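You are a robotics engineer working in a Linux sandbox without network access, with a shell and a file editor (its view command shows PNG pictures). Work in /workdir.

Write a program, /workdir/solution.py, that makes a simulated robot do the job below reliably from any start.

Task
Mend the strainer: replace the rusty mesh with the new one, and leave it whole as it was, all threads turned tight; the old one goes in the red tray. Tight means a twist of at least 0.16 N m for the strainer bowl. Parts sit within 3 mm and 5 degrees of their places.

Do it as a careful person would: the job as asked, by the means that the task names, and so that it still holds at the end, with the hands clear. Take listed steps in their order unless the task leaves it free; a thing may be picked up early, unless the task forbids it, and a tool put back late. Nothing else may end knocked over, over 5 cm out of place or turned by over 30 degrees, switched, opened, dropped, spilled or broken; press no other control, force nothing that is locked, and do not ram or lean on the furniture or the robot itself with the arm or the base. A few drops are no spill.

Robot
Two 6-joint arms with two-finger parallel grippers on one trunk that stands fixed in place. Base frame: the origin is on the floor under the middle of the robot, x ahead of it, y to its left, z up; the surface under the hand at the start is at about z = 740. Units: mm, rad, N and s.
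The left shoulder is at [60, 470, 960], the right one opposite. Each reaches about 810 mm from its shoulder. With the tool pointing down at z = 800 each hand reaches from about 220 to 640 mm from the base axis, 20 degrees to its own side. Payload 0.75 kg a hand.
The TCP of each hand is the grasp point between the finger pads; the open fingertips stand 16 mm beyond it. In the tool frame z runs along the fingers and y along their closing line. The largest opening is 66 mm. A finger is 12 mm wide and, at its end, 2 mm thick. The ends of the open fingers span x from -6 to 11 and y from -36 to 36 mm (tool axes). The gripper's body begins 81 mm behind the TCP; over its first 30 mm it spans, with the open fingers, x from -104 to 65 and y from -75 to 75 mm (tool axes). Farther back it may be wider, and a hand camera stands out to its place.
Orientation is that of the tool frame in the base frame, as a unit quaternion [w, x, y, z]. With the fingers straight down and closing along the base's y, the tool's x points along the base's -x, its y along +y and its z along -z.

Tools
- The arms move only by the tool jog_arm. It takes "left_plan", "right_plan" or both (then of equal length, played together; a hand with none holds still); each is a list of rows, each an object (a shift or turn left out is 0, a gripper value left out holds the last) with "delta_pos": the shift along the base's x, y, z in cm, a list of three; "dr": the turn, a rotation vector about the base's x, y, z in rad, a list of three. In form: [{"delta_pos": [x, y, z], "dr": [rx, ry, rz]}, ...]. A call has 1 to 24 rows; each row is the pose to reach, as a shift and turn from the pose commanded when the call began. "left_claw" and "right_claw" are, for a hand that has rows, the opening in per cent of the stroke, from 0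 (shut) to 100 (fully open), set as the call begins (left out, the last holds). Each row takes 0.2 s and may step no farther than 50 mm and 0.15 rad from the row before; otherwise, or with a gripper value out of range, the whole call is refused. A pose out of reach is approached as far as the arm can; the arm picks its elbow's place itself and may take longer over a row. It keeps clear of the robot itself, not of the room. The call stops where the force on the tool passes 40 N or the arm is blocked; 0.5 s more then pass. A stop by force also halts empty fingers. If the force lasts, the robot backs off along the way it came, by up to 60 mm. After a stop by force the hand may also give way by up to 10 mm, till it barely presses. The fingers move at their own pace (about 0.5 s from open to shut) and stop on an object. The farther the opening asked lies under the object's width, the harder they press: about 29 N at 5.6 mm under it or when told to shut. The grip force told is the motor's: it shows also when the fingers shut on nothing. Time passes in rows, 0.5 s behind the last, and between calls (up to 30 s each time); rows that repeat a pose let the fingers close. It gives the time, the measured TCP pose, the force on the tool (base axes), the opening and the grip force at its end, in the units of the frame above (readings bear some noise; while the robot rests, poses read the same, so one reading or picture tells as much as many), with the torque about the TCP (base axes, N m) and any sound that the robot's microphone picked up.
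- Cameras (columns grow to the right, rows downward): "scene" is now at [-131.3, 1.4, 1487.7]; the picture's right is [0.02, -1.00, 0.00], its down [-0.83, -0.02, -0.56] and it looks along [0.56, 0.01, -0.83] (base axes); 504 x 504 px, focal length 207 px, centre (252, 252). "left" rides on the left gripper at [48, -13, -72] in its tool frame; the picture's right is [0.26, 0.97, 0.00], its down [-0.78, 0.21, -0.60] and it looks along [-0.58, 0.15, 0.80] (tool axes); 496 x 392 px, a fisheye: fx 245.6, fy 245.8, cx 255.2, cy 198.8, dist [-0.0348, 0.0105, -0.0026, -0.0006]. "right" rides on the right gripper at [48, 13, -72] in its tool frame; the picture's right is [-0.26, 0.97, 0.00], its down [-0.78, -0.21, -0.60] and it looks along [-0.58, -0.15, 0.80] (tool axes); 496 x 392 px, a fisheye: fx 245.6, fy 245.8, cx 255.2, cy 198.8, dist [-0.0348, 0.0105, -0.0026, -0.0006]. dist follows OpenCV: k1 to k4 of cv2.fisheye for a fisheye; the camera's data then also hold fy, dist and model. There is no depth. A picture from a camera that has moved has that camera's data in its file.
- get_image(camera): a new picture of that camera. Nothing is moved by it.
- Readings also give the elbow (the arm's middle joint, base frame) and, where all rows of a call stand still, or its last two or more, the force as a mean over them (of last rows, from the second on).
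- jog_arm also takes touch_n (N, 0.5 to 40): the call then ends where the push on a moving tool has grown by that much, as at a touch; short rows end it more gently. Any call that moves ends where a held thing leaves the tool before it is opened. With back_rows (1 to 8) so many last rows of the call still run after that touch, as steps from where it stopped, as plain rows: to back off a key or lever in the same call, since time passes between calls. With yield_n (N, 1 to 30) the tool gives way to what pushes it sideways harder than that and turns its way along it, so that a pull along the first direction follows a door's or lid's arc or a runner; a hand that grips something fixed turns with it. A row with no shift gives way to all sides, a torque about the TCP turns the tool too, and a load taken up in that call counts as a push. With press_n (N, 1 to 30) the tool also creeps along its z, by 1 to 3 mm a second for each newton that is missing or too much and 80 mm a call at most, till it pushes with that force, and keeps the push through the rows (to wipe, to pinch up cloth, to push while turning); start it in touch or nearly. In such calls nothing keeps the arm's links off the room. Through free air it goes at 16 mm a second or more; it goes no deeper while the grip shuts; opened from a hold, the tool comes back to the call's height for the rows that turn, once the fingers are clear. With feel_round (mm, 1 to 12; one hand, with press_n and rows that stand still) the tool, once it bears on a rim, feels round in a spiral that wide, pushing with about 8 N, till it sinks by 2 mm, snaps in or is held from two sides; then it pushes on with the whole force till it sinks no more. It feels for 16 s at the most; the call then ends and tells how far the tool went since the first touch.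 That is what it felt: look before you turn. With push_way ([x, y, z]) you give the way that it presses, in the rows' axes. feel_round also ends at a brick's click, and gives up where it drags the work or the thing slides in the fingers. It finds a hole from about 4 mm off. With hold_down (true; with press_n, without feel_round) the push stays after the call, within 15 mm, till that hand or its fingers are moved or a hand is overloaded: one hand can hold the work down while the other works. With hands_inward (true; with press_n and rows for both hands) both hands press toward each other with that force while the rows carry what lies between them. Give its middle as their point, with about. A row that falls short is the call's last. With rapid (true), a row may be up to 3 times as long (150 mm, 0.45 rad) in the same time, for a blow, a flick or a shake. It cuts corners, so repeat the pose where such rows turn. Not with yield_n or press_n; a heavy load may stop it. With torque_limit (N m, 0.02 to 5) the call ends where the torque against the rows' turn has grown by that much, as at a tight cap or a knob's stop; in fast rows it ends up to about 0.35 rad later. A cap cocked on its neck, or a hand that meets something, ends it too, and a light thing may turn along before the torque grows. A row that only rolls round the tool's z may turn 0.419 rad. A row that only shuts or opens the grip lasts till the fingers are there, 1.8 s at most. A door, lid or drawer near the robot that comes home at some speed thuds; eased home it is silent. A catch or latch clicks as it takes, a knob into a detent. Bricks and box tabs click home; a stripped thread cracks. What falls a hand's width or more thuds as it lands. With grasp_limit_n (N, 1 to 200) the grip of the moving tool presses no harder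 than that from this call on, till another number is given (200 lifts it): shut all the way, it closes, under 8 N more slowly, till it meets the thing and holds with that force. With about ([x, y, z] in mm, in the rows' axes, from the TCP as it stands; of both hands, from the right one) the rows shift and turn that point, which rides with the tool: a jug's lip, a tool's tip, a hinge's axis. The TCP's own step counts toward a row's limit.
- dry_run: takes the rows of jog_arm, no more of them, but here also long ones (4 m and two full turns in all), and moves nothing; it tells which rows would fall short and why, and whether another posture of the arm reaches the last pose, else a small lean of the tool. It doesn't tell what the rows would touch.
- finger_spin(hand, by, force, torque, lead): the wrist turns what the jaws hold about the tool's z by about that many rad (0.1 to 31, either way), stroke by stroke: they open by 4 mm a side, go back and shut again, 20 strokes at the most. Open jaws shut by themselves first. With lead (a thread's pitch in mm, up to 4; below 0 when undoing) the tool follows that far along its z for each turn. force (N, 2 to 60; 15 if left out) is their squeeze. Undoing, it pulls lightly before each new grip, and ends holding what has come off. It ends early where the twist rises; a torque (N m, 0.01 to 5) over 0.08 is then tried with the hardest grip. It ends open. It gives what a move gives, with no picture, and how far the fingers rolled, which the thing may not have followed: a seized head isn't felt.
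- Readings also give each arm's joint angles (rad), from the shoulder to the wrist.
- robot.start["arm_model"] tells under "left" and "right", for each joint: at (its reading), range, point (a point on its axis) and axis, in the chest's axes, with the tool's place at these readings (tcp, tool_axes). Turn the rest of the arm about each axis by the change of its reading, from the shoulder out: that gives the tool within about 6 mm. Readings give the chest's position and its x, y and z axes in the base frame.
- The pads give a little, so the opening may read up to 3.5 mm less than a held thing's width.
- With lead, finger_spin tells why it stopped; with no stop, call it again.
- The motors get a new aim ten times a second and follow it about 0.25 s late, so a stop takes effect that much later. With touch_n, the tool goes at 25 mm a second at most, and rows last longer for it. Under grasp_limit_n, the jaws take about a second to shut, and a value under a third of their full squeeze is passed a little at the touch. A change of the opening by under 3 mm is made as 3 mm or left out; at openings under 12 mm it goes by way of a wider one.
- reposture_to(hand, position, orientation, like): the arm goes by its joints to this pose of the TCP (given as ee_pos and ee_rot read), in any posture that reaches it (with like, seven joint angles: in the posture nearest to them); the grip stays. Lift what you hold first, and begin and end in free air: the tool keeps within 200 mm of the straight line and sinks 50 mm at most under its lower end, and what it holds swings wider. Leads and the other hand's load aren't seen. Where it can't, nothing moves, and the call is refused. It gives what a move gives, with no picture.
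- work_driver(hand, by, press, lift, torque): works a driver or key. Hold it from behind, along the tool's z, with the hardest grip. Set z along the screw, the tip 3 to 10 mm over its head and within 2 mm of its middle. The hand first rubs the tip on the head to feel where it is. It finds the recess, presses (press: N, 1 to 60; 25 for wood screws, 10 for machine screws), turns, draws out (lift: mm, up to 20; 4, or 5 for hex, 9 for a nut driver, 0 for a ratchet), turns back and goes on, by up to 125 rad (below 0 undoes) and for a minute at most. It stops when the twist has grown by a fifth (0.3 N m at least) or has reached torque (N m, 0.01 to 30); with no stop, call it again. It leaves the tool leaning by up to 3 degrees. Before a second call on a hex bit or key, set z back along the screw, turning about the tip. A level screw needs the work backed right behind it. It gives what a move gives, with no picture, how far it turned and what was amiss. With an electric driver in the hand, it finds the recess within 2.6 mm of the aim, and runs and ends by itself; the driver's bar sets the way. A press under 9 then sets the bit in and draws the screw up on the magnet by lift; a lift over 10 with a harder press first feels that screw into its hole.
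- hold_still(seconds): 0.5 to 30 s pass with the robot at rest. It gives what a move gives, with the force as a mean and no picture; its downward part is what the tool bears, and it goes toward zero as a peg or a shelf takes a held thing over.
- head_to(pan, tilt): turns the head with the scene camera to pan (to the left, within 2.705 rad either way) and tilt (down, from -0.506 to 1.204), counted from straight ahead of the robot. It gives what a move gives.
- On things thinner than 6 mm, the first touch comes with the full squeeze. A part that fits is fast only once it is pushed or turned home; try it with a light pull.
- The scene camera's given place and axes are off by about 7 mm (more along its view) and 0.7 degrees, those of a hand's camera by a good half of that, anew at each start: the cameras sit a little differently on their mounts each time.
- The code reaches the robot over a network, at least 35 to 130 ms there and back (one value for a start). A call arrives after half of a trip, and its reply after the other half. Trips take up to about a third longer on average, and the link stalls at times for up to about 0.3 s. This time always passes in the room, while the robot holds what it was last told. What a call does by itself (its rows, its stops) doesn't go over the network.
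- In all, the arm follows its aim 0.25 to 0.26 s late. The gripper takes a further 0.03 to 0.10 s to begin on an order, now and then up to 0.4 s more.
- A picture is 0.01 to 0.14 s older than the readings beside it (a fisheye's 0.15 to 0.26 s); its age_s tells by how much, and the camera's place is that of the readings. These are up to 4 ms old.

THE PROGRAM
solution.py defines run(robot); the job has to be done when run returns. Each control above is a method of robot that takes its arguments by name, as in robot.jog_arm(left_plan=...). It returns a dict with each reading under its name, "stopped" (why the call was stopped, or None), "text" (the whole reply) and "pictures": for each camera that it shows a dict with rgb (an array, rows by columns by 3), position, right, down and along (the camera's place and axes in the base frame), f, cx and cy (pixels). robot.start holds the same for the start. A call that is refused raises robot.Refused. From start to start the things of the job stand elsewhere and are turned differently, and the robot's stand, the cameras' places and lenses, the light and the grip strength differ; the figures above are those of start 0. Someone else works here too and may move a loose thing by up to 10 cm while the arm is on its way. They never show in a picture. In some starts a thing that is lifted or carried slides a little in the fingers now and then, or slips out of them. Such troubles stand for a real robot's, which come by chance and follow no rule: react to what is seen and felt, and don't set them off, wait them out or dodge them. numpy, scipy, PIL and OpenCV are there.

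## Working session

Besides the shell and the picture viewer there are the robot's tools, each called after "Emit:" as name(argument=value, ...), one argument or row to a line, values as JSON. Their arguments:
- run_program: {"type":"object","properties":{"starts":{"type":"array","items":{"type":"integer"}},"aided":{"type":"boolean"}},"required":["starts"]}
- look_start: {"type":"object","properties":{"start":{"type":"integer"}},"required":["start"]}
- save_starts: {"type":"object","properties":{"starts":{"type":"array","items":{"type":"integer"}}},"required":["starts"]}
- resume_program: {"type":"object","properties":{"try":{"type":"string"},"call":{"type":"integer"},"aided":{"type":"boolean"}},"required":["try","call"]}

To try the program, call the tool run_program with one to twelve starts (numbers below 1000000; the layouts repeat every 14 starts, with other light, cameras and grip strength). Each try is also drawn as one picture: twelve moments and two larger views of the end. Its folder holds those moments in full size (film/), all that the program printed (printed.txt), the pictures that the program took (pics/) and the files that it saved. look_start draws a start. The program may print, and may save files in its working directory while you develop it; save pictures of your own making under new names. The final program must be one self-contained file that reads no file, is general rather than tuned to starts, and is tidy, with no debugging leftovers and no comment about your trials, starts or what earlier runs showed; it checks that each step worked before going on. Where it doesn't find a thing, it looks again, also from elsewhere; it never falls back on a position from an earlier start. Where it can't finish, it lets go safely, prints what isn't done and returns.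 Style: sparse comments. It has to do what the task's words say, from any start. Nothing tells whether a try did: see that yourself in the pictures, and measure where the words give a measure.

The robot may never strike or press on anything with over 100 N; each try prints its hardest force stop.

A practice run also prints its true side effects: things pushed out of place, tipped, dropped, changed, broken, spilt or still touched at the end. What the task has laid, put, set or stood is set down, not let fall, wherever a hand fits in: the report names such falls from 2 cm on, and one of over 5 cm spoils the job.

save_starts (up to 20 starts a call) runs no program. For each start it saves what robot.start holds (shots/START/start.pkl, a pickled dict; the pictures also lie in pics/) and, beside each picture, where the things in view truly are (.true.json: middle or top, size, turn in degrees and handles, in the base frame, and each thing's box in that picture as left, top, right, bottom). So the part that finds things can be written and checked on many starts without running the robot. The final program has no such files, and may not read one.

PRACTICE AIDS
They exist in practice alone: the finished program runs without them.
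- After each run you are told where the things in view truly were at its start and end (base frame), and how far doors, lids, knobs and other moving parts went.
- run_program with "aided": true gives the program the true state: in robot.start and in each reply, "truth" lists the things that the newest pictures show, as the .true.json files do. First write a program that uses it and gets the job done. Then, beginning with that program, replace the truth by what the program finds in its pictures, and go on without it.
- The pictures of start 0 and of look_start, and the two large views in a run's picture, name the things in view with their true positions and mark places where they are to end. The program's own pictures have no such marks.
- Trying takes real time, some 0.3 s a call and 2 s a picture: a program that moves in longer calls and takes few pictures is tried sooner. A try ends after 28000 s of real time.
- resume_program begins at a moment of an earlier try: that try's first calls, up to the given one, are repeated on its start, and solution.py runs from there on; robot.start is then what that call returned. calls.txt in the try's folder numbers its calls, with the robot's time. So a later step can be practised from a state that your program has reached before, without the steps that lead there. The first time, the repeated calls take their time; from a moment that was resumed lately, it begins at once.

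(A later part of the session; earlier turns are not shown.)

View /workdir/runs/066_start483/film.png

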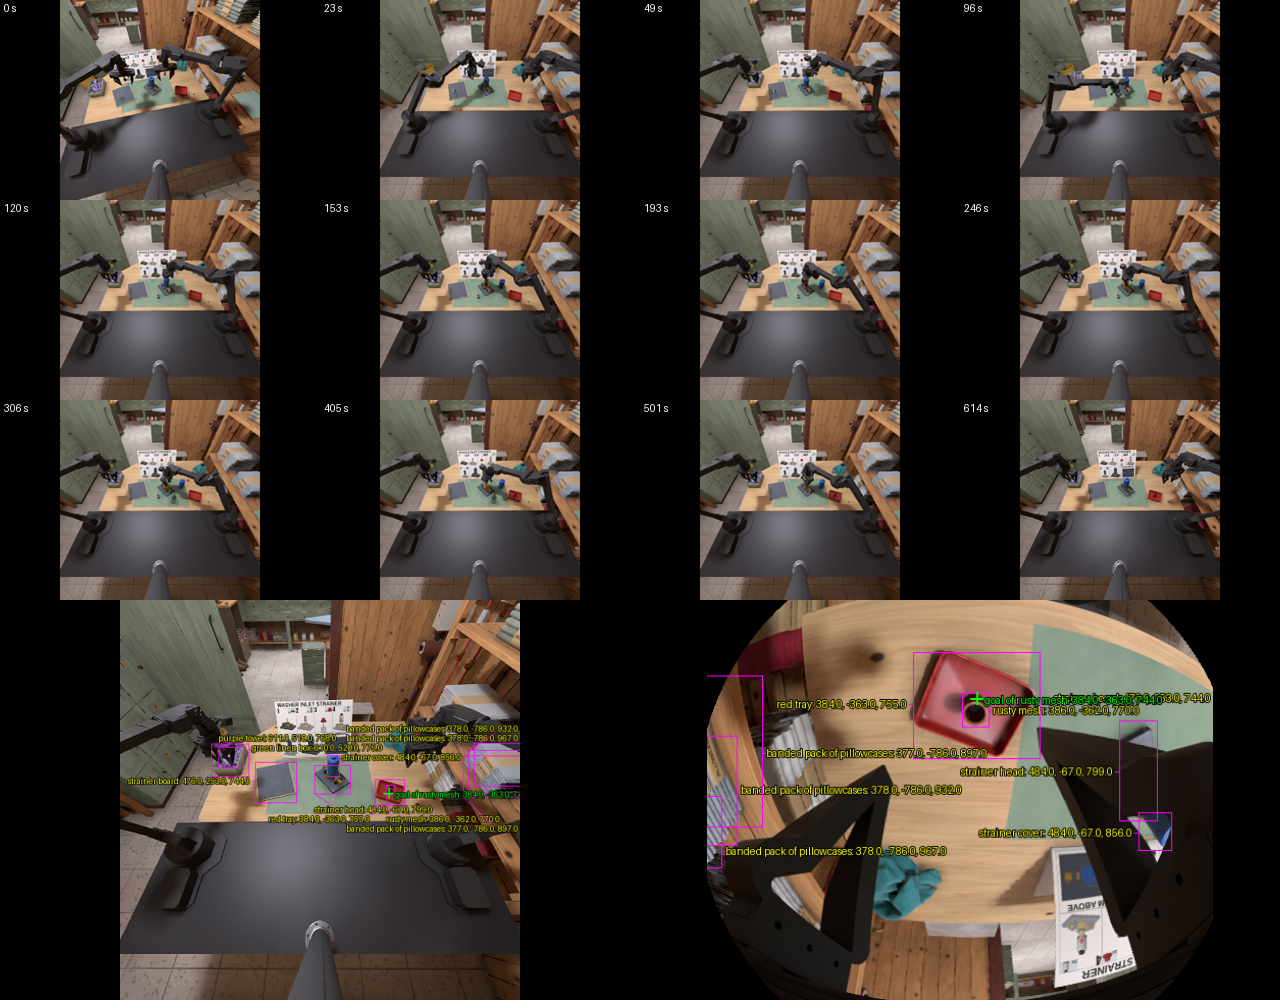

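```bash
cd /workdir
cat > /tmp/k.py <<'E'
import glob,cv2,numpy as np,os
tiles=[]
for d in sorted(glob.glob('/workdir/runs/06[56]_start*')):
    calls=[l.split() for l in open(d+'/calls.txt')]
    gets=[int(c[0]) for c in calls if c[3]=='get_image']
    pics=sorted(p for p in glob.glob(d+'/pics/*.png') if '/000_' not in p)
    pick=None
    for k in range(1,len(gets)):
        if gets[k]-gets[k-1]>=6 and 'right' in pics[k]:
            im=cv2.imread(pics[k]); r=im[70:200,190:320].astype(float)
            red=((r[...,2]>2.6*r[...,1])&(r[...,2]>45)).sum()
            if red>1300: pick=(gets[k],im)
    t=pick[1][20:230,140:370].copy() if pick else np.zeros((210,230,3),np.uint8)
    cv2.putText(t,d[-3:]+' c%s'%(pick[0] if pick else '-'),(4,16),0,.55,(0,255,255),2); tiles.append(t)
cv2.imwrite('/tmp/k.png',np.vstack([np.hstack(tiles[k:k+6]) for k in range(0,24,6)]))
E
python3 /tmp/k.py; cat runs/06[56]_start*/printed.txt | grep While | sort | uniq -c; for d in runs/06[56]_start*; do cmp -s $d/solution.py solution.py || echo differs $d; done; python3 tools/lint.py; grep -n "note(\|truth\|pickle\|imwrite\|open(" solution.py | head
```

```text
      2 While fetching the new mesh: the new mesh is not where it was.
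      3 While pressing on the keeper: the keeper is not where it was.
      2 While taking off the keeper: the keeper does not come off.
once: ['run']
```

View /tmp/k.png

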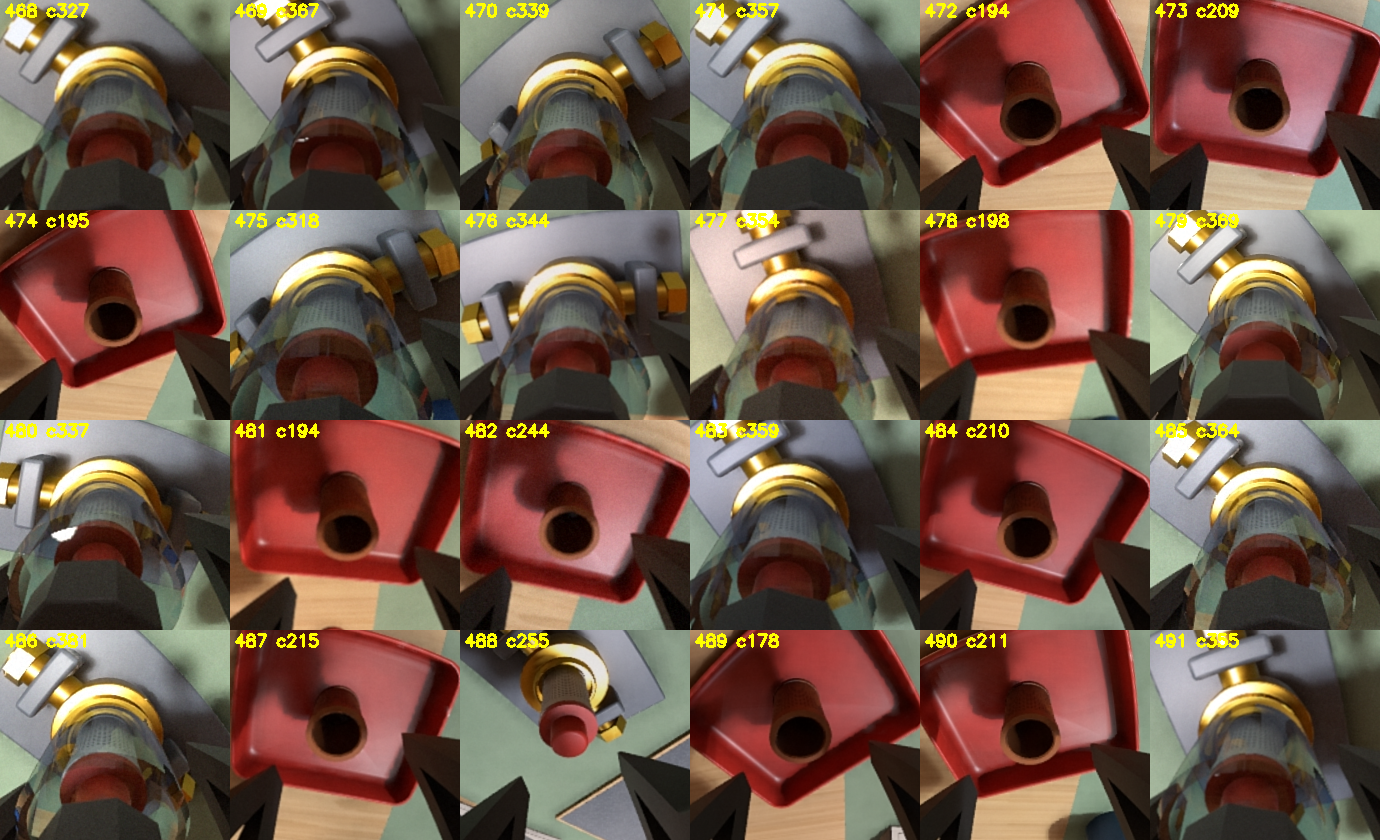

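```bash
cat > /tmp/k.py <<'E'
import glob,cv2,numpy as np,os
tiles=[]
for d in sorted(glob.glob('/workdir/runs/06[56]_start*')):
    calls=[l.split() for l in open(d+'/calls.txt')]
    gets=[int(c[0]) for c in calls if c[3]=='get_image']
    pics=sorted(p for p in glob.glob(d+'/pics/*.png') if '/000_' not in p)
    k=max((k for k in range(len(gets)-1) if gets[k]>0.7*len(calls)),key=lambda k:gets[k+1]-gets[k])
    t=cv2.imread(pics[k])[20:230,140:370].copy()
    cv2.putText(t,d[-3:]+' c%s'%gets[k],(4,16),0,.55,(0,255,255),2); tiles.append(t)
cv2.imwrite('/tmp/k2.png',np.vstack([np.hstack(tiles[k:k+6]) for k in range(0,24,6)]))
E
python3 /tmp/k.py
```

```text
(no output)
```

View /tmp/k2.png

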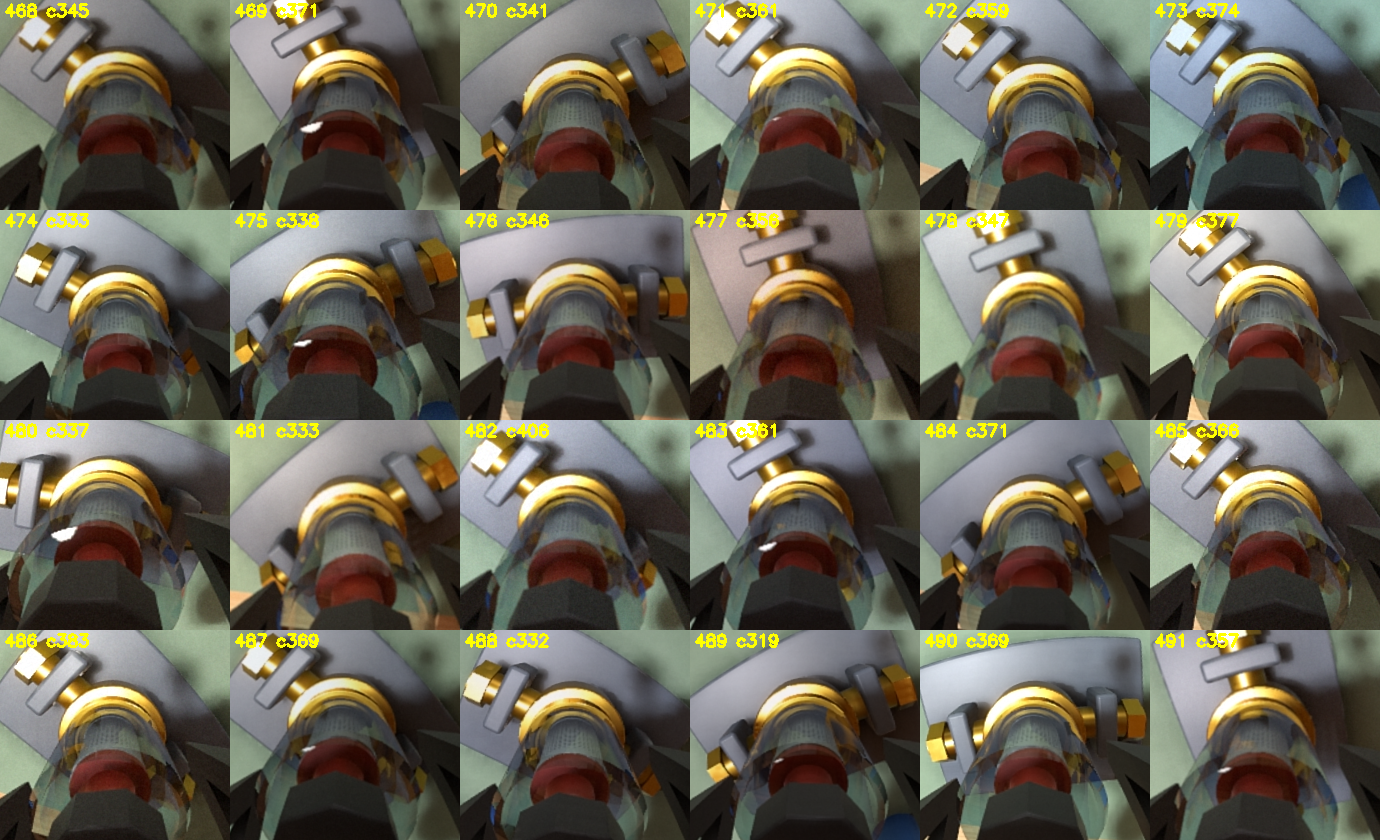

